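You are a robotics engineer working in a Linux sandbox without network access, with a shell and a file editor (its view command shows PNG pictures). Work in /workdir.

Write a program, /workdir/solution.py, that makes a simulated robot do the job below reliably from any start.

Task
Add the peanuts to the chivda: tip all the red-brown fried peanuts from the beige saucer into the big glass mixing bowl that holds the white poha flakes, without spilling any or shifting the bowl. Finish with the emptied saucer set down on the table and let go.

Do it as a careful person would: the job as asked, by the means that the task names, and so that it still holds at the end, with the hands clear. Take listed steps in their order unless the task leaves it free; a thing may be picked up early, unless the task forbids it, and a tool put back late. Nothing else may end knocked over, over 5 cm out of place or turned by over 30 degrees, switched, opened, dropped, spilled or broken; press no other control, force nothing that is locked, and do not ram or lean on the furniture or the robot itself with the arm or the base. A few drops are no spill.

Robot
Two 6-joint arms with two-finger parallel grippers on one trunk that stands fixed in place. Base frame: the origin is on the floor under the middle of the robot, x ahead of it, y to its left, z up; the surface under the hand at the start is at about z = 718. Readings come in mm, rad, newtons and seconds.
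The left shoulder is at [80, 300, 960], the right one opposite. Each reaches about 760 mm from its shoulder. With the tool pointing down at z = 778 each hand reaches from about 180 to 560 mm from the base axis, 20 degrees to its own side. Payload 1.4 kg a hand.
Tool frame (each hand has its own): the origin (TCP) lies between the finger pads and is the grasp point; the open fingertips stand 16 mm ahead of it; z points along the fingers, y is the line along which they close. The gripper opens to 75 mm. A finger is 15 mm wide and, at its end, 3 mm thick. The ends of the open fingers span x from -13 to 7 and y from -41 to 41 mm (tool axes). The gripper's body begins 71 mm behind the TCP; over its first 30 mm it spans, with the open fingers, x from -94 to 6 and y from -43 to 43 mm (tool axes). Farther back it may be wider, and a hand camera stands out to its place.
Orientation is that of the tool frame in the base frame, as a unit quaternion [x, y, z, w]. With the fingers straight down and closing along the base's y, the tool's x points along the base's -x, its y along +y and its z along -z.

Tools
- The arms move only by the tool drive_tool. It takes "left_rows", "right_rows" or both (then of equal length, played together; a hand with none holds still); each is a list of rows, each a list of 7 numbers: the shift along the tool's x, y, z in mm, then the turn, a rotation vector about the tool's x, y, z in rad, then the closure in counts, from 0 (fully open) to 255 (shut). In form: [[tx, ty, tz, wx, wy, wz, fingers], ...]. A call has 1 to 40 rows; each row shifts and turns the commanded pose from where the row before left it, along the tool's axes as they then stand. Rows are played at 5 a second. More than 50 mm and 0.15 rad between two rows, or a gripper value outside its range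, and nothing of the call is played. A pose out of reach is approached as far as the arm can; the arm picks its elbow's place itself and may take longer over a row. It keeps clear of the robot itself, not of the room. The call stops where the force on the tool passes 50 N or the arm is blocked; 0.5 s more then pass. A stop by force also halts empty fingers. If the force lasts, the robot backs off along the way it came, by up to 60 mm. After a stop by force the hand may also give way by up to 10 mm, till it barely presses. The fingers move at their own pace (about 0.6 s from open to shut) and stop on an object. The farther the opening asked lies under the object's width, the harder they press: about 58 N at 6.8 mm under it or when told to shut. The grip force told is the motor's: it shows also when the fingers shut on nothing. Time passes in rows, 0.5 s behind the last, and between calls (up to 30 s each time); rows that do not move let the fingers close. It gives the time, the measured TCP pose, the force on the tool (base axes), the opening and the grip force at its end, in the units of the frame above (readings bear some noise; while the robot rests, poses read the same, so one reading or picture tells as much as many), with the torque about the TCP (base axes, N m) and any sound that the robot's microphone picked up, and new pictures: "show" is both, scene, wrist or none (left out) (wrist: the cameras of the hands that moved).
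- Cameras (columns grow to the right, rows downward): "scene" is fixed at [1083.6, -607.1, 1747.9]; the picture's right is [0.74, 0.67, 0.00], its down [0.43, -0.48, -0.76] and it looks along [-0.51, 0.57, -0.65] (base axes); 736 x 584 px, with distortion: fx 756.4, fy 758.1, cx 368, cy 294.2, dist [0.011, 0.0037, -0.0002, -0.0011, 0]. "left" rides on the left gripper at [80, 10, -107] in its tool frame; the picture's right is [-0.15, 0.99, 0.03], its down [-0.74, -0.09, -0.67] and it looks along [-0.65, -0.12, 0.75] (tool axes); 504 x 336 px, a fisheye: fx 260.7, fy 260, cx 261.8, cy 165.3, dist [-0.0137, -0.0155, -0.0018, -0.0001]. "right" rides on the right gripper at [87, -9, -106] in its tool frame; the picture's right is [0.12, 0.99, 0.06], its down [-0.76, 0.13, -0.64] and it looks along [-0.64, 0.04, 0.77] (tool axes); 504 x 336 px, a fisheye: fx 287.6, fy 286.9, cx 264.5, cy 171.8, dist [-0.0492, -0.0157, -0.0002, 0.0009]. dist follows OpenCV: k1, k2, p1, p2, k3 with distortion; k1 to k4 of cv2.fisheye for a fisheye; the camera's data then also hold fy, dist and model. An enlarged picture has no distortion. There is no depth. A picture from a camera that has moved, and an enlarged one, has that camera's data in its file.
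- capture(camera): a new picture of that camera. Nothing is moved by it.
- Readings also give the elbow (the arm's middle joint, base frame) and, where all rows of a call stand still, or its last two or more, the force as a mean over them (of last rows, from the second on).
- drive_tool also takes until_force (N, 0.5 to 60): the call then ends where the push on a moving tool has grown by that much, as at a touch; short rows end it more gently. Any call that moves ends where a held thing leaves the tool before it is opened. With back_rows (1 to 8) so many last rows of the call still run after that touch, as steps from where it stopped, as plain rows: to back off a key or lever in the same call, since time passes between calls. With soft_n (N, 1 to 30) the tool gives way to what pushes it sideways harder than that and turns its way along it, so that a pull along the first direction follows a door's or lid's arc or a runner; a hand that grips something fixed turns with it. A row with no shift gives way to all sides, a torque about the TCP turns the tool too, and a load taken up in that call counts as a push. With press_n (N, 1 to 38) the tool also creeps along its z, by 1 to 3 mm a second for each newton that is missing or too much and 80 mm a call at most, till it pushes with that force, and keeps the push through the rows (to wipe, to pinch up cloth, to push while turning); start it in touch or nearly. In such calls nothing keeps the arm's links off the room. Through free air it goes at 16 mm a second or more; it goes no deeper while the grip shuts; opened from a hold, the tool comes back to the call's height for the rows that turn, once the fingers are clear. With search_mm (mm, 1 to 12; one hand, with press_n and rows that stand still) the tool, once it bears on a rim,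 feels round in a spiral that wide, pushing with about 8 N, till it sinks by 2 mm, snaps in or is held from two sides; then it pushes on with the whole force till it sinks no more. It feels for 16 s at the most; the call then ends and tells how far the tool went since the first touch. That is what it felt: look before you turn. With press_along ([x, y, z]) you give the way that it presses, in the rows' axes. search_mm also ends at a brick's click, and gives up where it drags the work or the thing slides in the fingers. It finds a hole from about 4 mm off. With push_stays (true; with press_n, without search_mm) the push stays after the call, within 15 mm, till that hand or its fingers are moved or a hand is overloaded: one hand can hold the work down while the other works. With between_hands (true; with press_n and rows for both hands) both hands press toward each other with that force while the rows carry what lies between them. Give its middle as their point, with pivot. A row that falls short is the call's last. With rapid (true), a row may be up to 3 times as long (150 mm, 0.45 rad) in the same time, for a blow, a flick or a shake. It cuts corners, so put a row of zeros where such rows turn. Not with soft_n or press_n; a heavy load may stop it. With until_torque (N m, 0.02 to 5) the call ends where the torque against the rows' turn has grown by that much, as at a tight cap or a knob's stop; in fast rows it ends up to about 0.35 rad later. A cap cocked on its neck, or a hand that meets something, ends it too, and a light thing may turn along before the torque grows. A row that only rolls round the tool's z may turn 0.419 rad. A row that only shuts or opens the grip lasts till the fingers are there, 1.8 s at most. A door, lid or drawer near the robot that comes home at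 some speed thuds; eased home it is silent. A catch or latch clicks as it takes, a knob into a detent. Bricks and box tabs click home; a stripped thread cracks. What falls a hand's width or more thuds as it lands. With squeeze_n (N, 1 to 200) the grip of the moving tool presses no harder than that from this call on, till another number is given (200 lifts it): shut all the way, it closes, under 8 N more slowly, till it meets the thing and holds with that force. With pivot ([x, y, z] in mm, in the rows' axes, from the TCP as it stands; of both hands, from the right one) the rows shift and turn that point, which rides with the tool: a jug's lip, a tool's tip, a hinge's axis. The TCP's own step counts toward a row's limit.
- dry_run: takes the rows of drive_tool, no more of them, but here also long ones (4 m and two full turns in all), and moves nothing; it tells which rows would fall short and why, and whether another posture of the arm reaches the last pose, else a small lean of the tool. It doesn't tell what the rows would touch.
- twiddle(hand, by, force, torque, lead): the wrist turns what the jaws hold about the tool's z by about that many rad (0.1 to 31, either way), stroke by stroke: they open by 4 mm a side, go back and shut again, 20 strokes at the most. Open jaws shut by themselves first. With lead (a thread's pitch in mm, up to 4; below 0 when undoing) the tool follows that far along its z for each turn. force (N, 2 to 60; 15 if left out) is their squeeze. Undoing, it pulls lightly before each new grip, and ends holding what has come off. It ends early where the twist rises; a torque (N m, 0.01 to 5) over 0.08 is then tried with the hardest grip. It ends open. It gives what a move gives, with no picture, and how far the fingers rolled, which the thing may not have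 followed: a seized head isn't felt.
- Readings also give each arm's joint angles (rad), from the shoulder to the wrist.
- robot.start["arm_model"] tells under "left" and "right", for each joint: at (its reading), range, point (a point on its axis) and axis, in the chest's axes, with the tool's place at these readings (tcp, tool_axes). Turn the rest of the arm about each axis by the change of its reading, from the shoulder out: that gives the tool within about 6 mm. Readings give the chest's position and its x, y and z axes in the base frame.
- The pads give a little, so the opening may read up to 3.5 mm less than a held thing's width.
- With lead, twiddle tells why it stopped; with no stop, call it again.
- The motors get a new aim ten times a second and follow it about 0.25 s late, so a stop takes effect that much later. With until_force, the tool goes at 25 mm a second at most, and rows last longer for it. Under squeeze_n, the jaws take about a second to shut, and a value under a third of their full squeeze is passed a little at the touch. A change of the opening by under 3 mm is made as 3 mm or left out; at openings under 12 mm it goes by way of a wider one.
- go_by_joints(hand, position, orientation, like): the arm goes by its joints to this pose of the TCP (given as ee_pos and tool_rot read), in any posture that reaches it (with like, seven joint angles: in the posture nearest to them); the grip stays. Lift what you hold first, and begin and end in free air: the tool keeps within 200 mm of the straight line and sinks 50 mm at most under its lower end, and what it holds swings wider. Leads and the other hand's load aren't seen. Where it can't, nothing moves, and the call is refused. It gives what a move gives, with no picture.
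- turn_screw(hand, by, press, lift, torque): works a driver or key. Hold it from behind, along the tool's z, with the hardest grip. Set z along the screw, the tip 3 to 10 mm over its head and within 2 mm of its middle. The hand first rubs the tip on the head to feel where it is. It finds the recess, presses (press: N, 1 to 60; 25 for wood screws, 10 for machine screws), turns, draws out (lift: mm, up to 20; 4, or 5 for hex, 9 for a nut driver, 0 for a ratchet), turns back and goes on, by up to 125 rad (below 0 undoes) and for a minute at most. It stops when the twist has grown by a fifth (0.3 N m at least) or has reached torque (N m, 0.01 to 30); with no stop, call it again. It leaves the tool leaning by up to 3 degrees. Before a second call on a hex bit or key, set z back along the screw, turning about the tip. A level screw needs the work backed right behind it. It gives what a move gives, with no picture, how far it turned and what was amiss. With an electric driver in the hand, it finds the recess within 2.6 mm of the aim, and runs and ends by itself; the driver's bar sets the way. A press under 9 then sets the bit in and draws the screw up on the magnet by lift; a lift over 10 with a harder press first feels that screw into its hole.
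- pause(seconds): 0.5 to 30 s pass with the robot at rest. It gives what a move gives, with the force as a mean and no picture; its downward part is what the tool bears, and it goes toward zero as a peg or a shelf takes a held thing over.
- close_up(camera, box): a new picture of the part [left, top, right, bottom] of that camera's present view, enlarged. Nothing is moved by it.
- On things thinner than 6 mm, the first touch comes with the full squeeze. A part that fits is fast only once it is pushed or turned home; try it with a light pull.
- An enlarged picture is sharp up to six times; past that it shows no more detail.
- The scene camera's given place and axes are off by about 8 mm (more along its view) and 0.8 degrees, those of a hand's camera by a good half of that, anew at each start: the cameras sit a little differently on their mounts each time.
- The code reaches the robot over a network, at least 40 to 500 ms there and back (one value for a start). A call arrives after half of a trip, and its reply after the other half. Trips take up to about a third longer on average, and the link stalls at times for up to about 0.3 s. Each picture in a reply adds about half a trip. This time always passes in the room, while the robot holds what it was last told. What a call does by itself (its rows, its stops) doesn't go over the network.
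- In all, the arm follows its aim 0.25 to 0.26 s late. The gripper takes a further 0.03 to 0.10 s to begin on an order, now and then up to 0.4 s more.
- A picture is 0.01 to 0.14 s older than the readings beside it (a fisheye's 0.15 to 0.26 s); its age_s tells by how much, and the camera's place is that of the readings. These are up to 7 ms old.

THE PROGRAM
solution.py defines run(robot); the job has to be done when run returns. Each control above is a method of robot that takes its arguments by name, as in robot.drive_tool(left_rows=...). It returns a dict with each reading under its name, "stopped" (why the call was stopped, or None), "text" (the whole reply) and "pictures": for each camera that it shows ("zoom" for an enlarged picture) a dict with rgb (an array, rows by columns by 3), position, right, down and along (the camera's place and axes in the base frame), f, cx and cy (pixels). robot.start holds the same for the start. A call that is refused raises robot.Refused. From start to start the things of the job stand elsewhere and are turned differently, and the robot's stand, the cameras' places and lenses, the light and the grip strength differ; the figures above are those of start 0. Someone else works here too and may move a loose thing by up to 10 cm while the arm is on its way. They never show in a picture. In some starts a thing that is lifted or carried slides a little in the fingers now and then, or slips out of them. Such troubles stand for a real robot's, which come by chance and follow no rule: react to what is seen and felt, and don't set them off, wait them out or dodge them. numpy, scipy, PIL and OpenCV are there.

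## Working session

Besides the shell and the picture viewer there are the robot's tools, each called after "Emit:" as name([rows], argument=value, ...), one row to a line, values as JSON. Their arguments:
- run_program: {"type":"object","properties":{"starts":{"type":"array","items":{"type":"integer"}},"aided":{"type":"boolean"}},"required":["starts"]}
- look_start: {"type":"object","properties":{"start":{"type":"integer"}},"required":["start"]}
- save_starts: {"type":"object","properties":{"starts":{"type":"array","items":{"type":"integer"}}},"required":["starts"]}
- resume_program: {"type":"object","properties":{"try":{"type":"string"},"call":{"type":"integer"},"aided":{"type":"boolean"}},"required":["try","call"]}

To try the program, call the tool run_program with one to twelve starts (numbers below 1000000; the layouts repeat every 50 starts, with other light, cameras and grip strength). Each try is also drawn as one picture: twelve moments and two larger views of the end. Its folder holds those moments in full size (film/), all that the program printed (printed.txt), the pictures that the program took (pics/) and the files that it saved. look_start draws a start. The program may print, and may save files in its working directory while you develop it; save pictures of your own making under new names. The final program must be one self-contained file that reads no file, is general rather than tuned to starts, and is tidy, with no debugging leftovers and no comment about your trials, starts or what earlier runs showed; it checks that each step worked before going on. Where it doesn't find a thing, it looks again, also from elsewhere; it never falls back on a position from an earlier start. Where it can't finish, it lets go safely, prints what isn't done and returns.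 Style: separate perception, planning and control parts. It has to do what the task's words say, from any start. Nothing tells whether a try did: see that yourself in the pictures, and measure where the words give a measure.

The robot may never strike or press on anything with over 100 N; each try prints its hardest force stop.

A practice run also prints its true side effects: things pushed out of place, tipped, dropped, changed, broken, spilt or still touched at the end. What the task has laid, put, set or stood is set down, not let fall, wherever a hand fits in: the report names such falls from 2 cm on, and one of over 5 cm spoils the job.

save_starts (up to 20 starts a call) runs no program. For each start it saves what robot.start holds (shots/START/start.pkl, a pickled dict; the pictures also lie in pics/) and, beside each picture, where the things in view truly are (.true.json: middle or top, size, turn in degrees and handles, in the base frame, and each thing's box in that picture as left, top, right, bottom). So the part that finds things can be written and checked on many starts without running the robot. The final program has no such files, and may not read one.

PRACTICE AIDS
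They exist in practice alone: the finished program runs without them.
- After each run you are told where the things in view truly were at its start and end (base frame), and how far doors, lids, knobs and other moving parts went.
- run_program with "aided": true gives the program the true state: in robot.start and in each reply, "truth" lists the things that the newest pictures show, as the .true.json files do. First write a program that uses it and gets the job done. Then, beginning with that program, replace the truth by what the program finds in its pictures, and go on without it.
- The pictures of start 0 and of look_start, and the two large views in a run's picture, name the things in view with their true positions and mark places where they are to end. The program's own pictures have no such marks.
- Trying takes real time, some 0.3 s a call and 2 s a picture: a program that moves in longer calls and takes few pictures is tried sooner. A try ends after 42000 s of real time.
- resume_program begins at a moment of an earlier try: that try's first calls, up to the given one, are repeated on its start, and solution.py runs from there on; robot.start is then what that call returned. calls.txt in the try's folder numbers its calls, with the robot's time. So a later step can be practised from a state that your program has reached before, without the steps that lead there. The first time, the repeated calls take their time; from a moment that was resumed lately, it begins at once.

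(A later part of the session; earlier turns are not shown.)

Emit:
run_program(starts=[0,23,2,15], aided=true)

```text
start 0: the program ran to its end; ended at 126 s after 56 calls; force stops 0; side effects: none; picture: runs/019_start0/film.png
truly, at the start (base frame, mm): saucer of fried peanuts middle [370.0, 54.0, 731.0], turned 52.0 degrees; glass mixing bowl middle [672.0, 216.0, 781.0], turned 95.0 degrees; teaspoon middle [600.0, -271.0, 724.0], turned 2.0 degrees; spoon middle [587.0, -186.0, 726.0], turned -14.0 degrees; saucer of chana dal middle [549.0, 499.0, 728.0], turned -84.0 degrees; napkin middle [667.0, -407.0, 720.0], its own corners [[560.0, -324.0, 718.0], [561.0, -330.0, 720.0], [567.0, -327.0, 721.0], [570.0, -324.0, 722.0]], 26% lying open; round wooden board middle [677.0, 216.0, 730.0], turned -83.0 degrees; steel snack bowl middle [449.0, 614.0, 738.0], turned -131.0 degrees; openwork place mat middle [697.0, 221.0, 719.0], turned -83.0 degrees; flowered plate middle [664.0, -47.0, 729.0], turned -55.0 degrees; artificial fir tree middle [773.0, 380.0, 796.0], turned -83.0 degrees; salt cup middle [781.0, -255.0, 729.0], turned -53.0 degrees; steel snack bowl middle [625.0, 630.0, 738.0], turned -50.0 degrees; turmeric cup middle [806.0, -333.0, 729.0], turned -102.0 degrees
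truly, at the end (base frame, mm): saucer of fried peanuts middle [371.0, 61.0, 731.0], turned 52.0 degrees; glass mixing bowl middle [672.0, 216.0, 781.0], turned 95.0 degrees; steel snack bowl middle [449.0, 614.0, 738.0], turned -131.0 degrees; saucer of chana dal middle [549.0, 499.0, 728.0], turned -84.0 degrees
                                                                                                                                                                                                                                                                                                                                                                                                                                                                                                                                                                                                                                                                                                                                                                                                                                                                                                                                                                                                                                                                                                                                                                                                                                                                                                                                                                                                                                                                                                                                                                                                                                                                                                                                                                                                                                                                                                                                                                                                                                                                                                                                                                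                                                                                                                                                                                                                                                                                                                                                                                                                          end 125.4

start 23: the program ran to its end; ended at 49 s after 26 calls; force stops 0; side effects: spilled 8 ml or g; spilled 8 ml, and the words allow no drop; something was spilt; picture: runs/019_start23/film.png
truly, at the start (base frame, mm): saucer of fried peanuts middle [332.0, -46.0, 840.0], turned 147.0 degrees; glass mixing bowl middle [688.0, 68.0, 897.0], turned 97.0 degrees; saucer of chana dal middle [583.0, 417.0, 837.0], turned -55.0 degrees; teaspoon middle [554.0, -448.0, 833.0], turned -1.0 degrees; spoon middle [605.0, -386.0, 834.0], turned 2.0 degrees; flowered plate middle [631.0, -187.0, 838.0], turned -64.0 degrees; steel snack bowl middle [505.0, 544.0, 848.0], turned -79.0 degrees; napkin middle [575.0, -579.0, 827.0], its own corners [[473.0, -470.0, 826.0], [472.0, -477.0, 827.0], [480.0, -475.0, 828.0], [484.0, -472.0, 830.0]], 26% lying open; salt cup middle [735.0, -333.0, 837.0], turned -90.0 degrees; round wooden board middle [687.0, 97.0, 839.0], turned -92.0 degrees; steel snack bowl middle [696.0, 522.0, 848.0], turned -94.0 degrees; openwork place mat middle [710.0, 99.0, 826.0], turned -92.0 degrees; chilli cup middle [793.0, -273.0, 837.0], turned -109.0 degrees; artificial fir tree middle [818.0, 259.0, 917.0], turned -92.0 degrees; artificial spider plant middle [796.0, -125.0, 927.0], turned -92.0 degrees
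truly, at the end (base frame, mm): saucer of fried peanuts middle [326.0, 6.0, 840.0], turned 153.0 degrees; glass mixing bowl middle [688.0, 68.0, 897.0], turned 97.0 degrees; teaspoon middle [554.0, -448.0, 833.0], turned -1.0 degrees; flowered plate middle [631.0, -187.0, 838.0], turned -64.0 degrees; round wooden board middle [687.0, 97.0, 839.0], turned -92.0 degrees; spoon middle [605.0, -386.0, 834.0], turned 2.0 degrees; openwork place mat middle [710.0, 99.0, 826.0], turned -92.0 degrees; napkin middle [575.0, -579.0, 827.0], its own corners [[473.0, -470.0, 826.0], [472.0, -477.0, 827.0], [480.0, -475.0, 828.0], [484.0, -472.0, 830.0]], 26% lying open
                                                                                                                                                                                                                                                                                                                                                                                                                                                                                                                                                                                                                                                                                                                                                                                                                                                                                                                                                                                                                                                                                                                                                                                                                                                                                                                                                                                                                                                                                                                                                                                                                                                                                                                                                                                                 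                                                                                                                                                                                                                                                                                                                                                                                                                                                                                                                                                                                                                                                                                                                                                                                          end 48.8

start 2: the program ran to its end; ended at 140 s after 65 calls; force stops 0; side effects: none; picture: runs/019_start2/film.png
truly, at the start (base frame, mm): saucer of fried peanuts middle [357.0, -258.0, 785.0], turned -173.0 degrees; glass mixing bowl middle [724.0, 80.0, 837.0], turned 111.0 degrees; spoon middle [553.0, -328.0, 780.0], turned -27.0 degrees; saucer of chana dal middle [612.0, 375.0, 782.0], turned -55.0 degrees; teaspoon middle [576.0, -427.0, 779.0], turned 7.0 degrees; flowered plate middle [639.0, -190.0, 783.0], turned -66.0 degrees; steel snack bowl middle [581.0, 526.0, 792.0], turned -146.0 degrees; napkin middle [574.0, -552.0, 773.0], its own corners [[482.0, -448.0, 772.0], [482.0, -454.0, 773.0], [489.0, -452.0, 774.0], [492.0, -450.0, 776.0]], 26% lying open; salt cup middle [706.0, -424.0, 783.0], turned -54.0 degrees; steel snack bowl middle [713.0, 478.0, 792.0], turned -51.0 degrees; kitchen scale tare button middle [552.0, 644.0, 790.0], slid to -0.0 (shut 0.0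, open 2.0); round wooden board middle [701.0, 71.0, 784.0], turned -94.0 degrees; chilli cup middle [799.0, -333.0, 783.0], turned -76.0 degrees; openwork place mat middle [722.0, 73.0, 772.0], turned -94.0 degrees; artificial spider plant middle [794.0, -138.0, 868.0], turned -94.0 degrees; artificial fir tree middle [828.0, 218.0, 856.0], turned -94.0 degrees
truly, at the end (base frame, mm): saucer of fried peanuts middle [356.0, -250.0, 785.0], turned 170.0 degrees; glass mixing bowl middle [724.0, 80.0, 837.0], turned 111.0 degrees; saucer of chana dal middle [612.0, 375.0, 782.0], turned -55.0 degrees
truly, parts that move: kitchen scale tare button slides from 0 (shut) to 2 (open) mm: -0 at the start, -0 to -0 on the way, -0 at the end
                                                                                                                                                                                                                                                                                                                                                                                                                                                                                                                                                                                                                                                                                                                                                                                                                                                                                                                                                                                                                                                                                                                                                                                                                                                                                                                                                                                                                                                                                                                                                                                                                                                                                                           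                                                                                                                                                                                                                                                                                                                                                                                                                                                                                                                                                                                                                                                                                                                                                                                                                                                                               end 139.5

start 15: the program ran to its end; ended at 136 s after 63 calls; force stops 0; side effects: none; picture: runs/019_start15/film.png
truly, at the start (base frame, mm): saucer of fried peanuts middle [338.0, -68.0, 783.0], turned -7.0 degrees; glass mixing bowl middle [726.0, 164.0, 835.0], turned -142.0 degrees; saucer of chana dal middle [560.0, 437.0, 780.0], turned -85.0 degrees; spoon middle [606.0, -281.0, 778.0], turned 22.0 degrees; teaspoon middle [667.0, -337.0, 776.0], turned 1.0 degrees; napkin middle [669.0, -474.0, 771.0], its own corners [[563.0, -384.0, 770.0], [563.0, -390.0, 771.0], [570.0, -388.0, 772.0], [573.0, -385.0, 773.0]], 26% lying open; round wooden board middle [703.0, 162.0, 782.0], turned -85.0 degrees; steel snack bowl middle [530.0, 611.0, 790.0], turned -135.0 degrees; flowered plate middle [680.0, -106.0, 781.0], turned -57.0 degrees; steel snack bowl middle [647.0, 558.0, 790.0], turned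 -95.0 degrees; openwork place mat middle [723.0, 166.0, 770.0], turned -85.0 degrees; artificial fir tree middle [807.0, 325.0, 852.0], turned -85.0 degrees; chilli cup middle [789.0, -209.0, 780.0], turned -102.0 degrees; salt cup middle [802.0, -321.0, 780.0], turned -130.0 degrees; kitchen scale tare button middle [496.0, 723.0, 788.0], slid to -0.0 (shut 0.0, open 2.0)
truly, at the end (base frame, mm): saucer of fried peanuts middle [336.0, -63.0, 783.0], turned -12.0 degrees; glass mixing bowl middle [726.0, 164.0, 835.0], turned -142.0 degrees; saucer of chana dal middle [560.0, 437.0, 780.0], turned -85.0 degrees
truly, parts that move: kitchen scale tare button slides from 0 (shut) to 2 (open) mm: -0 at the start, -0 to -0 on the way, -0 at the end
                                                                                                                                                                                                                                                                                                                                                                                                                                                                                                                                                                                                                                                                                                                                                                                                                                                                                                                                                                                                                                                                                                                                                                                                                                                                                                                                                                                                                                                                                                                                                                                                                                                                                              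                                                                                                                                                                                                                                                                                                                                                                                                                                                                                                                                                                                                                                                                                                                                                                                                                                                                                            end 135.8
```

```bash
cd /workdir && python3 tmp/sm.py 019
```

```text
* 019_start0 left -1 125.4 s   area ['0.0']
   in [ 7.5 -2.2  6.2] rot [ 1.   3.2 -3. ] tilt 4.4 | bite -6 -6 -10 -11 -11 -11 -11 -11 -11 -11 -10 -10 -15 | cx -2 -2 -2 -0 -0 -0 -0 -0 -0 -0 2 2 2 | op 3.5
   lip (-12 -8 18) (-3 -9 4) (3 -12 12) gap 31.0 hand 60.0 bowl SSLLLL
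* 019_start15 left -1 135.8 s   area ['0.0']
   in [ 2.4 -1.4  3.3] rot [ 0.5  1.7 -1.6] tilt 1.8 | bite -1 -2 -1 -1 -3 -2 -4 -4 -4 -4 -4 -4 -3 | cx -2 -5 -6 -6 -5 -5 -4 -6 -6 -3 -3 -3 -2 | op 4.8 4.6 4.1
   lip (-15 -7 5) (-10 -5 2) (-6 -10 10) gap 27.0 hand 54.0 bowl SSLLLlS
* 019_start2 left -1 139.5 s   area ['0.0']
   in [ 0.4 -2.5  3. ] rot [ 0.4  0.7 -0.6] tilt 1.5 | bite 5 5 -7 -7 -11 -11 -15 -14 -12 -15 -15 -16 -18 | cx -6 -6 -2 -2 -0 -0 -1 2 0 3 3 18 18 | op 5.2 3.8 3.6 3.4
   lip (-10 -3 21) (-6 -5 7) (-4 -7 17) gap 25.0 hand 47.0 bowl SSLLlSL
* 019_start23 left -1 48.8 s ["ValueError: non-broadcastable output operand with shape (1,1) doesn't match the broadcast shape (6,6)"] NOT DONE area []
   in [ 4.6 -2.7  5.2] rot [-0.4  1.8 -1.7] tilt 1.8 | bite 2 2 | cx -1 -1 | op 5.0
```

```bash
cd /workdir && ls && wc -l src/*.py && cat src/a_head.py src/b_see.py
```

```text
build.sh
dev
pics
runs
shots
solution.py
src
start0
tmp
  181 src/a_head.py
  291 src/b_see.py
  122 src/c_belief.py
  220 src/d_plan.py
   91 src/e_control.py
  284 src/f_job.py
 1189 total
"""Tips the peanuts from the beige saucer into the glass bowl and sets the saucer down again.

Perception traces the rims of both vessels and fuses them into one belief, which also calibrates
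the arm and the cameras. Planning picks a hand, a grip on the saucer's wall and a tipping motion.
Control plays these motions on the soft joints. The job at the end ties the parts together.
Lengths are in mm and angles in rad; a pose is a pair (position, rotation matrix).
"""
from collections import namedtuple
from copy import copy

import cv2
import numpy as np
from scipy import fft
from scipy.ndimage import gaussian_filter, gaussian_filter1d, map_coordinates, maximum_filter
from scipy.optimize import least_squares
from scipy.spatial.transform import Rotation

# ======================================================================================
# Geometry
# ======================================================================================

DEG = np.pi / 180
UP = np.array([0.0, 0.0, 1.0])

# Balls (x, y, z, radius) in the tool frame that cover the fingers, gripper, wrist and camera.
HAND_BALLS = np.array([
    [-3, 0, 8, 11], [-12, 0, -18, 20], [-16, 0, -48, 26], [-48, 0, -55, 24], [-78, 0, -70, 22],
    [-6, 34, -84, 17], [-6, -34, -84, 17], [-82, 34, -84, 17], [-82, -34, -84, 17], [-6, 0, -84, 17],
    [-44, 30, -84, 20], [-44, -30, -84, 20], [-44, 0, -125, 34], [-44, 0, -166, 45],
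    [20, 0, -130, 10], [55, 0, -123, 10], [92, 0, -116, 26]], float)

Circle = namedtuple("Circle", "centre normal radius")


def norm(v):
    return np.linalg.norm(v, axis=-1)


def unit(v):
    return v / np.maximum(norm(v), 1e-12)[..., None]


def wrap(angle):
    return (angle + np.pi) % (2 * np.pi) - np.pi


def heading(angle):
    return np.stack([np.cos(angle), np.sin(angle), np.zeros_like(angle)], -1)


def bearing(v):
    return np.arctan2(v[..., 1], v[..., 0])


def turn(rotvec):
    return Rotation.from_rotvec(rotvec).as_matrix()


def rotvec_of(matrix):
    return Rotation.from_matrix(matrix).as_rotvec()


def about(axis, angle):
    """Rotation matrices about the coordinate axis 0, 1 or 2."""
    i, j = (axis + 1) % 3, (axis + 2) % 3
    m = np.zeros(np.shape(angle) + (3, 3))
    m[..., axis, axis] = 1
    m[..., i, i] = m[..., j, j] = np.cos(angle)
    m[..., j, i] = np.sin(angle)
    m[..., i, j] = -m[..., j, i]
    return m


def turn_onto(a, b):
    """The least rotation that takes the unit vector a to b."""
    axis = np.cross(a, b)
    return turn(unit(axis) * np.arctan2(norm(axis), a @ b))


def plane_axes(normal):
    first = unit(np.cross(normal, np.eye(3)[np.argmin(abs(normal))]))
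    return first, np.cross(normal, first)


def circle_points(circle, count=120):
    a, b = plane_axes(circle.normal)
    t = np.arange(count)[:, None] * 2 * np.pi / count
    return circle.centre + circle.radius * (np.cos(t) * a + np.sin(t) * b)


def placed(pose, points):
    """Points given in the frame of a pose (or of many poses), in the base frame."""
    return pose[0][..., None, :] + points @ np.swapaxes(pose[1], -1, -2)


def segment_gap(points, a, b):
    """Distance of points from the line segment between a and b."""
    along = np.sum((points - a) * (b - a), -1) / np.sum((b - a) ** 2, -1)
    return norm(points - a - np.clip(along, 0, 1)[..., None] * (b - a))


def straight(start, end, count=20):
    """Poses along the straight way between two poses."""
    t = np.linspace(0, 1, count)[:, None]
    return start[0] + t * (end[0] - start[0]), turn(t * rotvec_of(end[1] @ start[1].T)) @ start[1]


def ramp(value, low, high):
    return np.clip((value - low) / (high - low), 0, 1)


class Chain:
    """Kinematics of one arm. Its joints are: yaw, shoulder, elbow, wrist pitch, wrist bend, roll."""

    SHOULDER, UPPER, FORE, KINK, NECK = 20.0, 264.0, 252.25, 0.2402, 74.0
    HAND = np.array([44.0, 0.0, 166.3])
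    MOVING = [0, 1, 3, 4, 5, 6]

    def __init__(self, name, start):
        model = start["arm_model"][name]
        self.outward = 1 if name == "left" else -1
        self.base = np.add(start["chest position"], [*model["point"][0][:2], model["point"][1][2]])
        self.zero, self.tilt = np.zeros(6), np.eye(3)
        ends = np.array([self.joints(q) for q in np.transpose(model["range"])])
        self.low, self.high = ends.min(0) + 0.07, ends.max(0) - 0.07
        self.low[2] = self.KINK + 0.15

    def corrected(self, zero, shift, tilt):
        """This arm with errors of its joints' zeros and of its foot's place."""
        chain = copy(self)
        chain.zero, chain.base, chain.tilt = zero, self.base + shift, turn([*tilt, 0])
        return chain

    def joints(self, reading):
        s = -self.outward
        return (np.array(reading, float)[self.MOVING] - [0, 0, 0, 0, np.pi / 2, 0]) * [s, 1, 1, 1, s, s]

    def links(self, q):
        """Shoulder, elbow, end of the forearm and middle of the wrist."""
        q = q + self.zero
        out = heading(q[..., 0])
        points = [self.SHOULDER * out]
        for length, lean in ((self.UPPER, q[..., 1]), (self.FORE, q[..., 1] + q[..., 2] - self.KINK),
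                             (self.NECK, q[..., 1:4].sum(-1))):
            points.append(points[-1] + length * (np.sin(lean)[..., None] * out + np.cos(lean)[..., None] * UP))
        return self.base + np.stack(points, -2) @ self.tilt.T

    def pose(self, q):
        a = q + self.zero
        rot = (self.tilt @ about(2, a[..., 0]) @ about(1, a[..., 1:4].sum(-1))
               @ about(0, a[..., 4]) @ about(2, a[..., 5]))
        return self.links(q)[..., 3, :] + rot @ self.HAND, rot

    def solve(self, pose):
        """Joints for a pose. Beyond the reach the elbow comes out past its limit."""
        wrist = (pose[0] - pose[1] @ self.HAND - self.base) @ self.tilt
        yaw = bearing(wrist)
        m = about(2, -yaw) @ self.tilt.T @ pose[1]
        lean = wrap(np.arctan2(m[..., 0, 2], m[..., 2, 2]) - np.pi / 2) + np.pi / 2
        out = norm(wrist[..., :2]) - self.SHOULDER - self.NECK * np.sin(lean)
        rise = wrist[..., 2] - self.NECK * np.cos(lean)
        cos = (out ** 2 + rise ** 2 - self.UPPER ** 2 - self.FORE ** 2) / (2 * self.UPPER * self.FORE)
        fold = np.arccos(np.clip(cos, -1, 1)) - np.maximum(cos - 1, 0)
        shoulder = np.arctan2(out, rise) - np.arctan2(self.FORE * np.sin(fold), self.UPPER + self.FORE * np.cos(fold))
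        elbow = fold + self.KINK
        bend, roll = -np.arcsin(np.clip(m[..., 1, 2], -1, 1)), np.arctan2(m[..., 1, 0], m[..., 1, 1])
        return np.stack([yaw, shoulder, elbow, lean - shoulder - elbow, bend, roll], -1) - self.zero

    def margin(self, q):
        """How far the tightest joint is from its limit."""
        return np.minimum(q - self.low, self.high - q).min(-1)

    def levers(self, q, point):
        """Torque (N m) on each joint from a weight of 1 N at a point of the tool frame."""
        def height(q):
            position, rot = self.pose(q)
            return (position + rot @ point)[..., 2]

        return height(q)[..., None] - height(q[..., None, :] + np.eye(6) / 1000)


# ======================================================================================
# Perception
# ======================================================================================

SAUCER, BOWL = "saucer", "bowl"
HANDS = ("left", "right")
USUAL_TABLE = 785.0
USUAL_RADIUS = {SAUCER: 71.0, BOWL: 85.5}    # the bowl's is that of the middle of its rim's bead
HEIGHT = {SAUCER: 0.38, BOWL: 1.26}          # of the rim over the table, in radii (the bowl is on a board)
BEAD = 0.038                                 # half the thickness of the bowl's rim, in radii

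# The saucer's outside from top to foot: radius and depth, in radii of its rim.
PROFILE = ((0.965, 0), (0.995, 0.035), (0.83, 0.21), (0.64, 0.38))

# A traced rim: its circle, the parameters of that, rays to its edge (camera axes), the share of the whole
# rim that was found, and the share of its visible part.
Sighting = namedtuple("Sighting", "circle x rays share clarity")


class View:
    """A picture with its camera."""

    def __init__(self, picture):
        self.rgb = cv2.GaussianBlur(np.asarray(picture["rgb"], np.float32), (0, 0), 0.6)
        self.hidden = np.zeros(self.rgb.shape[:2], np.uint8)
        self.position = np.array(picture["position"], float)
        self.rot = turn(rotvec_of(np.column_stack([picture[axis] for axis in ("right", "down", "along")])))
        self.focal = np.array([picture["f"], picture.get("fy", picture["f"])], float)
        self.middle = np.array([picture["cx"], picture["cy"]], float)
        self.fisheye = picture.get("model") == "fisheye"
        self.dist = np.array(picture.get("dist", np.zeros(5)), float)

    def seen_from(self, position, rot):
        view = copy(self)
        view.position, view.rot = position, rot
        return view

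    def project(self, points):
        """Pixels of the points, and which of them lie in the picture."""
        x, y, z = np.moveaxis((points - self.position) @ self.rot, -1, 0)
        off = np.hypot(x, y) + 1e-9
        angle = np.arctan2(off, z)
        if self.fisheye:
            scale = angle * np.polyval([*self.dist[3::-1], 1], np.minimum(angle, 1.3) ** 2) / off
            x, y = x * scale, y * scale
        else:
            k1, k2, p1, p2, k3 = self.dist
            x, y = x / np.maximum(z, 1), y / np.maximum(z, 1)
            r2 = np.minimum(x * x + y * y, 1)
            scale = 1 + r2 * (k1 + r2 * (k2 + r2 * k3))
            x, y = (x * scale + 2 * p1 * x * y + p2 * (r2 + 2 * x * x),
                    y * scale + 2 * p2 * x * y + p1 * (r2 + 2 * y * y))
        pixels = np.clip(np.stack([x, y], -1) * self.focal + self.middle, -5000, 5000).astype(np.float32)
        inside = np.all((pixels > 1) & (pixels < np.array(self.rgb.shape[1::-1]) - 2), -1) & (angle < 1.05)
        return pixels, inside

    def outline(self, points):
        """Mask of the pixels that the convex hull of the points covers."""
        hull = cv2.convexHull(self.project(points)[0].round().astype(np.int32))
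        return cv2.fillConvexPoly(np.zeros_like(self.hidden), hull, 1)

    def without(self, points):
        """This view, less what the body with these corners hides."""
        view = copy(self)
        view.hidden = self.hidden | self.outline(points)
        return view

    def colours(self, points):
        """Colours at a grid of points, and which of them can be seen."""
        pixels, inside = self.project(points)
        return (cv2.remap(self.rgb, pixels, None, cv2.INTER_LINEAR, borderMode=cv2.BORDER_REPLICATE),
                inside & (cv2.remap(self.hidden, pixels, None, cv2.INTER_NEAREST) == 0))


def without_fingers(view, tool, opening):
    corners = np.array([[x, opening / 2 + y, z] for z, xs, ys in ((15, (-12, 7), (-1, 4)), (-71, (-45, 7), (-1, 30)))
                        for x in xs for y in ys])
    return view.without(placed(tool, corners)).without(placed(tool, corners * [1, -1, 1]))


def without_arm(view, chain, q):
    ball = unit(np.array([[x, y, z] for x in (-1, 0, 1) for y in (-1, 0, 1) for z in (-1, 0, 1)], float))
    links, hand = chain.links(q), placed(chain.pose(q), HAND_BALLS[:, :3])[:, None] + HAND_BALLS[:, 3:, None] * ball
    for part in [links[i:i + 2, None] + 42 * ball for i in range(3)] + [hand[2:-3], hand[-3:]]:
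        view = view.without(part.reshape(-1, 3))
    return view


def tones(rgb):
    """Log brightness and warmth. Their differences depend little on exposure and colour cast."""
    log = np.log(rgb + 12)
    return log.mean(-1), log[..., 0] - log[..., 2]


def likeness(view, kind, circle):
    """How well the colours inside, on and outside a circle fit this vessel's rim, from 0 to 1."""
    shares = (0.84, 0.9, 0.95, 0.975, 1.0, 1.025, 1.05, 1.15, 1.25)
    spokes = circle_points(circle, 72) - circle.centre
    rgb, seen = view.colours(circle.centre + np.multiply.outer(shares, spokes))
    if seen[4].mean() < 0.3:
        return 0.0
    light, warm = tones(rgb[:, seen[4]])
    inner, on, outer = warm[:2].mean(0), warm[2:7].min(0), warm[7:].mean(0)
    if kind == SAUCER:
        # A beige wall: somewhat warmer than the table around it, and no darker.
        return (ramp(np.percentile(inner - outer, 35), 0.03, 0.14) * ramp(np.median(inner - outer), 0.8, 0.55)
                * ramp(np.median(light[:2] - light[7:]), -0.25, 0.05))
    # A colourless rim, through which and around which the wooden board shows.
    return ramp(np.percentile(inner - on, 60), 0.03, 0.15) * ramp(np.percentile(outer - on, 75), 0.03, 0.15)


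def edge_field(rgb, blur):
    """Edges as complex numbers: their size (up to 1) is the edge's strength, their angle twice its direction."""
    tensor = sum(((cv2.Scharr(a, -1, 1, 0) + 1j * cv2.Scharr(a, -1, 0, 1)) / 32) ** 2 for a in tones(rgb))
    real, imag, size = (cv2.GaussianBlur(a, (0, 0), blur) for a in (tensor.real, tensor.imag, abs(tensor)))
    return ((real + 1j * imag) / (size + 0.04 ** 2)).astype(np.complex64)


def ring_scores(rgb, seen, radii):
    """For each radius and centre in a top view: how much of that ring runs along edges."""
    field = edge_field(rgb, 1.0) * seen
    pad = int(max(radii)) + 3
    shape = [fft.next_fast_len(n + 2 * pad) for n in field.shape]
    spectrum = fft.fft2(field, shape)
    grid = np.arange(-pad, pad + 1)
    grid = grid[None] + 1j * grid[:, None]
    scores = []
    for radius in radii:
        weight = np.clip(1 - abs(abs(grid) - radius), 0, 1)
        kernel = (weight / weight.sum() * np.exp(-2j * np.angle(grid))).astype(np.complex64)
        full = fft.ifft2(spectrum * fft.fft2(kernel, shape)).real
        scores.append(full[pad:pad + field.shape[0], pad:pad + field.shape[1]])
    return np.array(scores)


def find_rings(view, kind, guess, span, cell=2.5):
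    """Level circles within span of a guessed one that may be this vessel's rim, the likeliest first."""
    radii = guess.radius * np.arange(0.79, 1.25, 0.03)
    grid = np.arange(-span - 1.5 * guess.radius, span + 1.5 * guess.radius, cell)
    points = guess.centre + np.stack(np.broadcast_arrays(grid[None], grid[:, None], 0), -1)
    rgb, seen = view.colours(points)
    if seen.sum() < 400:
        return []
    rows, columns = np.flatnonzero(seen.any(1)), np.flatnonzero(seen.any(0))
    part = np.s_[max(rows[0] - 15, 0):rows[-1] + 15, max(columns[0] - 15, 0):columns[-1] + 15]
    scores = ring_scores(rgb[part], seen[part], radii / cell)
    peaks = np.argwhere((scores == maximum_filter(scores, (3, 5, 5))) & (scores > 0.2))
    found = []
    for i, y, x in peaks[np.argsort(-scores[tuple(peaks.T)])][:150]:
        circle = Circle(points[part][y, x], UP, radii[i])
        found.append((scores[i, y, x] * likeness(view, kind, circle), circle))
    return [circle for score, circle in sorted(found, key=lambda item: -item[0]) if score > 0.18][:5]


def rim_response(kind, rgb, step, radius, grain):
    """How much each sample of colour profiles that run outward across a rim looks like that rim."""
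    def smoothed(a, width, order=0):
        return gaussian_filter1d(a, width / step, axis=1, order=order, mode="nearest")

    def shifted(a, distance):
        return a[:, np.clip(np.arange(a.shape[1]) + int(round(distance / step)), 0, a.shape[1] - 1)]

    change = smoothed(rgb, grain, order=1) * (2.5 * grain / step) / (smoothed(rgb, 4 * grain) + 12)
    light, warm = change.mean(-1), change[..., 0] - change[..., 2]
    if kind == SAUCER:
        edge = np.maximum(np.maximum(-light, 0.5 * light) - 2 * warm, 0)
        return edge / (edge + 0.5)
    edge = np.hypot(light, warm)
    edge = edge / (edge + 0.25)
    half = BEAD * radius
    warmth = smoothed(tones(rgb)[1], 0.4 * half)
    dip = (shifted(warmth, 1.8 * half) + shifted(warmth, -1.8 * half)) / 2 - warmth
    return 0.6 * np.sqrt(shifted(edge, half) * shifted(edge, -half)) + 0.4 * np.tanh(dip / 0.25)


def rim_misses(rays, origin, circle):
    """Angle by which each ray from the origin passes outside a circle."""
    centre, normal, radius = circle.centre - origin, circle.normal, circle.radius
    height, slant = centre @ normal, rays @ normal
    offset = height * rays - slant[:, None] * centre
    outward = unit(offset)
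    gradient = height * outward - (outward @ centre + radius * np.sign(slant))[:, None] * normal
    return (norm(offset) - radius * abs(slant)) / norm(gradient)


def circles_near(guess, lean):
    """The family of circles around a guess, by five parameters of about unit size."""
    a, b = plane_axes(guess.normal)
    return lambda x: Circle(guess.centre + 25 * x[:3], unit(guess.normal + lean * (x[3] * a + x[4] * b)), guess.radius)


def trace_rim(view, kind, family, x, reach):
    """Fits a circle of a family to the rim in a picture, beginning at x, within about reach of it."""
    first = family(x)
    grain = max(0.6, 0.7 * norm(first.centre - view.position) / view.focal[0])
    tolerance = max(1.0, grain) * (1.0 if kind == SAUCER else 1.3)
    step = 0.25
    for width in np.geomspace(reach, 2.5, 4 if reach < 15 else 6):
        points = circle_points(family(x)) - view.position
        across = unit(np.cross(np.roll(points, -1, 0) - np.roll(points, 1, 0), points))
        across *= np.sign(np.sum(across * (points - points.mean(0))))
        offsets = np.arange(-width - 8, width + 8, step)
        samples = points[:, None] + offsets[:, None] * across[:, None]
        rgb, seen = view.colours(samples + view.position)
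        visible = seen[:, len(offsets) // 2]
        response = rim_response(kind, rgb, step, first.radius, grain) * seen
        nearness = (1 - 0.3 * (offsets / width) ** 2) * (abs(offsets) <= width)
        best = np.arange(len(points)), np.argmax(gaussian_filter1d(response, 1.0, axis=0, mode="wrap") * nearness, 1)
        clear = (response[best] > 0.27) & visible
        if clear.sum() < 20:
            return Sighting(first, x, np.zeros((0, 3)), 0.0, 0.0)
        rays, ranges = unit(samples[best][clear]), norm(points[clear])
        weights = ranges / max(0.6 * tolerance, width / 4)
        x = least_squares(lambda x: np.r_[np.arcsinh(rim_misses(rays, view.position, family(x)) * weights), x],
                          x, max_nfev=25).x
    good = abs(rim_misses(rays, view.position, family(x))) * ranges < tolerance
    return Sighting(family(x), x, rays[good] @ view.rot, good.sum() / len(points), good.sum() / visible.sum())


def search_rim(view, kind, guess, span, lean):
    """Sightings of a vessel within span of a guess, the best first. The camera may be off by about lean."""
    found = []
    tips = [(0, 0), (1, 0), (-1, 0), (0, 1), (0, -1)] if lean > 0.05 else [(0, 0)]
    for tip in tips:
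        error = turn([tip[0] * lean, tip[1] * lean, 0])
        for ring in find_rings(view.seen_from(view.position, error @ view.rot), kind, guess, span):
            ring = Circle(view.position + (ring.centre - view.position) @ error, UP @ error, ring.radius)
            sighting = trace_rim(view, kind, circles_near(ring, lean), np.zeros(5), 9)
            like = likeness(view, kind, sighting.circle)
            if sighting.share > 0.45 and sighting.clarity > 0.65 and like > 0.4:
                found.append((sighting.share * sighting.clarity * like, sighting))
        if any(score > 0.7 for score, _ in found):
            break
    return [sighting for _, sighting in sorted(found, key=lambda item: -item[0])]


def saucer_shell(radius, count=24):
    """Points on the saucer's outside, in its own frame: first those of its rim."""
    return np.concatenate([circle_points(Circle(-depth * radius * UP, UP, share * radius), count)
                           for share, depth in PROFILE])


def outline_scores(view, field, poses, radius):
    """For each pose of the saucer: how much of its rim and of its outline runs along edges."""
    pixels, _ = view.project(placed(poses, saucer_shell(radius, 48)))
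    points = pixels[..., 0] + 1j * pixels[..., 1]
    rim = points[:, :48]
    outward = np.exp(1j * np.angle(1j * (np.roll(rim, 1, 1) - np.roll(rim, -1, 1)))).astype(np.complex64)
    outward *= np.sign(((rim - rim.mean(1, keepdims=True)) / outward).real)
    reach = np.stack([outward.real, outward.imag], -1) @ np.swapaxes(pixels, 1, 2)
    spots = np.stack([rim, np.take_along_axis(points, reach.argmax(-1), 1)])
    return (map_coordinates(field, [spots.imag, spots.real], order=1) / outward ** 2).real.clip(0).mean((0, 2))


def trace_held(view, tool, hold, radius, doubt):
    """The saucer's pose in the fingers, where it may have shifted and turned by about doubt from the given hold."""
    def holds(x):
        swing = turn(x[:, 3:] * doubt[3:])
        return swing @ hold.centre + x[:, :3] * doubt[:3], swing @ hold.rot

    def scores(x):
        centre, rot = holds(x)
        return outline_scores(view, field, (placed(tool, centre), tool[1] @ rot), radius) - 0.004 * norm(x) ** 2

    edges = edge_field(view.rgb, 0.7) * (view.hidden == 0)
    random = np.random.default_rng(0)
    best = np.zeros((1, 6))
    for spread, blur in ((1.3, 3.0), (0.6, 2.0), (0.35, 1.4), (0.2, 1.0), (0.12, 0.7), (0.06, 0.7)):
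        field = gaussian_filter(edges, blur) * max(blur / 1.5, 1)
        x = np.r_[best, np.zeros((1, 6)), best[np.arange(700) % len(best)] + spread * random.normal(size=(700, 6))]
        best = x[np.argsort(-scores(x))[:20]]
    new, old = scores(np.r_[best[:1], np.zeros((1, 6))])
    trace_held.info = new, old
    if new < old + 0.05:
        return hold
    (centre,), (rot,) = holds(best[:1])
    return hold._replace(centre=centre, rot=turn_onto(hold.rot[:, 2], rot[:, 2]) @ hold.rot)


def peanut_area(view, saucer):
    """Area (mm2) of the patches inside the saucer's rim that are much redder than the rest of it."""
    inside = (view.outline(circle_points(saucer._replace(radius=0.9 * saucer.radius))) > 0) & (view.hidden == 0)
    if inside.sum() < 500:
        return None
    log = np.log(cv2.GaussianBlur(view.rgb, (0, 0), 1.2) + 12)
    redness = log[..., 0] - log[..., 1]
    patches = (inside & (redness > np.percentile(redness[inside], 30) + 0.2)).astype(np.uint8)
    patches = cv2.morphologyEx(patches, cv2.MORPH_OPEN, np.ones((5, 5), np.uint8))
    return patches.sum() * (norm(saucer.centre - view.position) / view.focal[0]) ** 2
```

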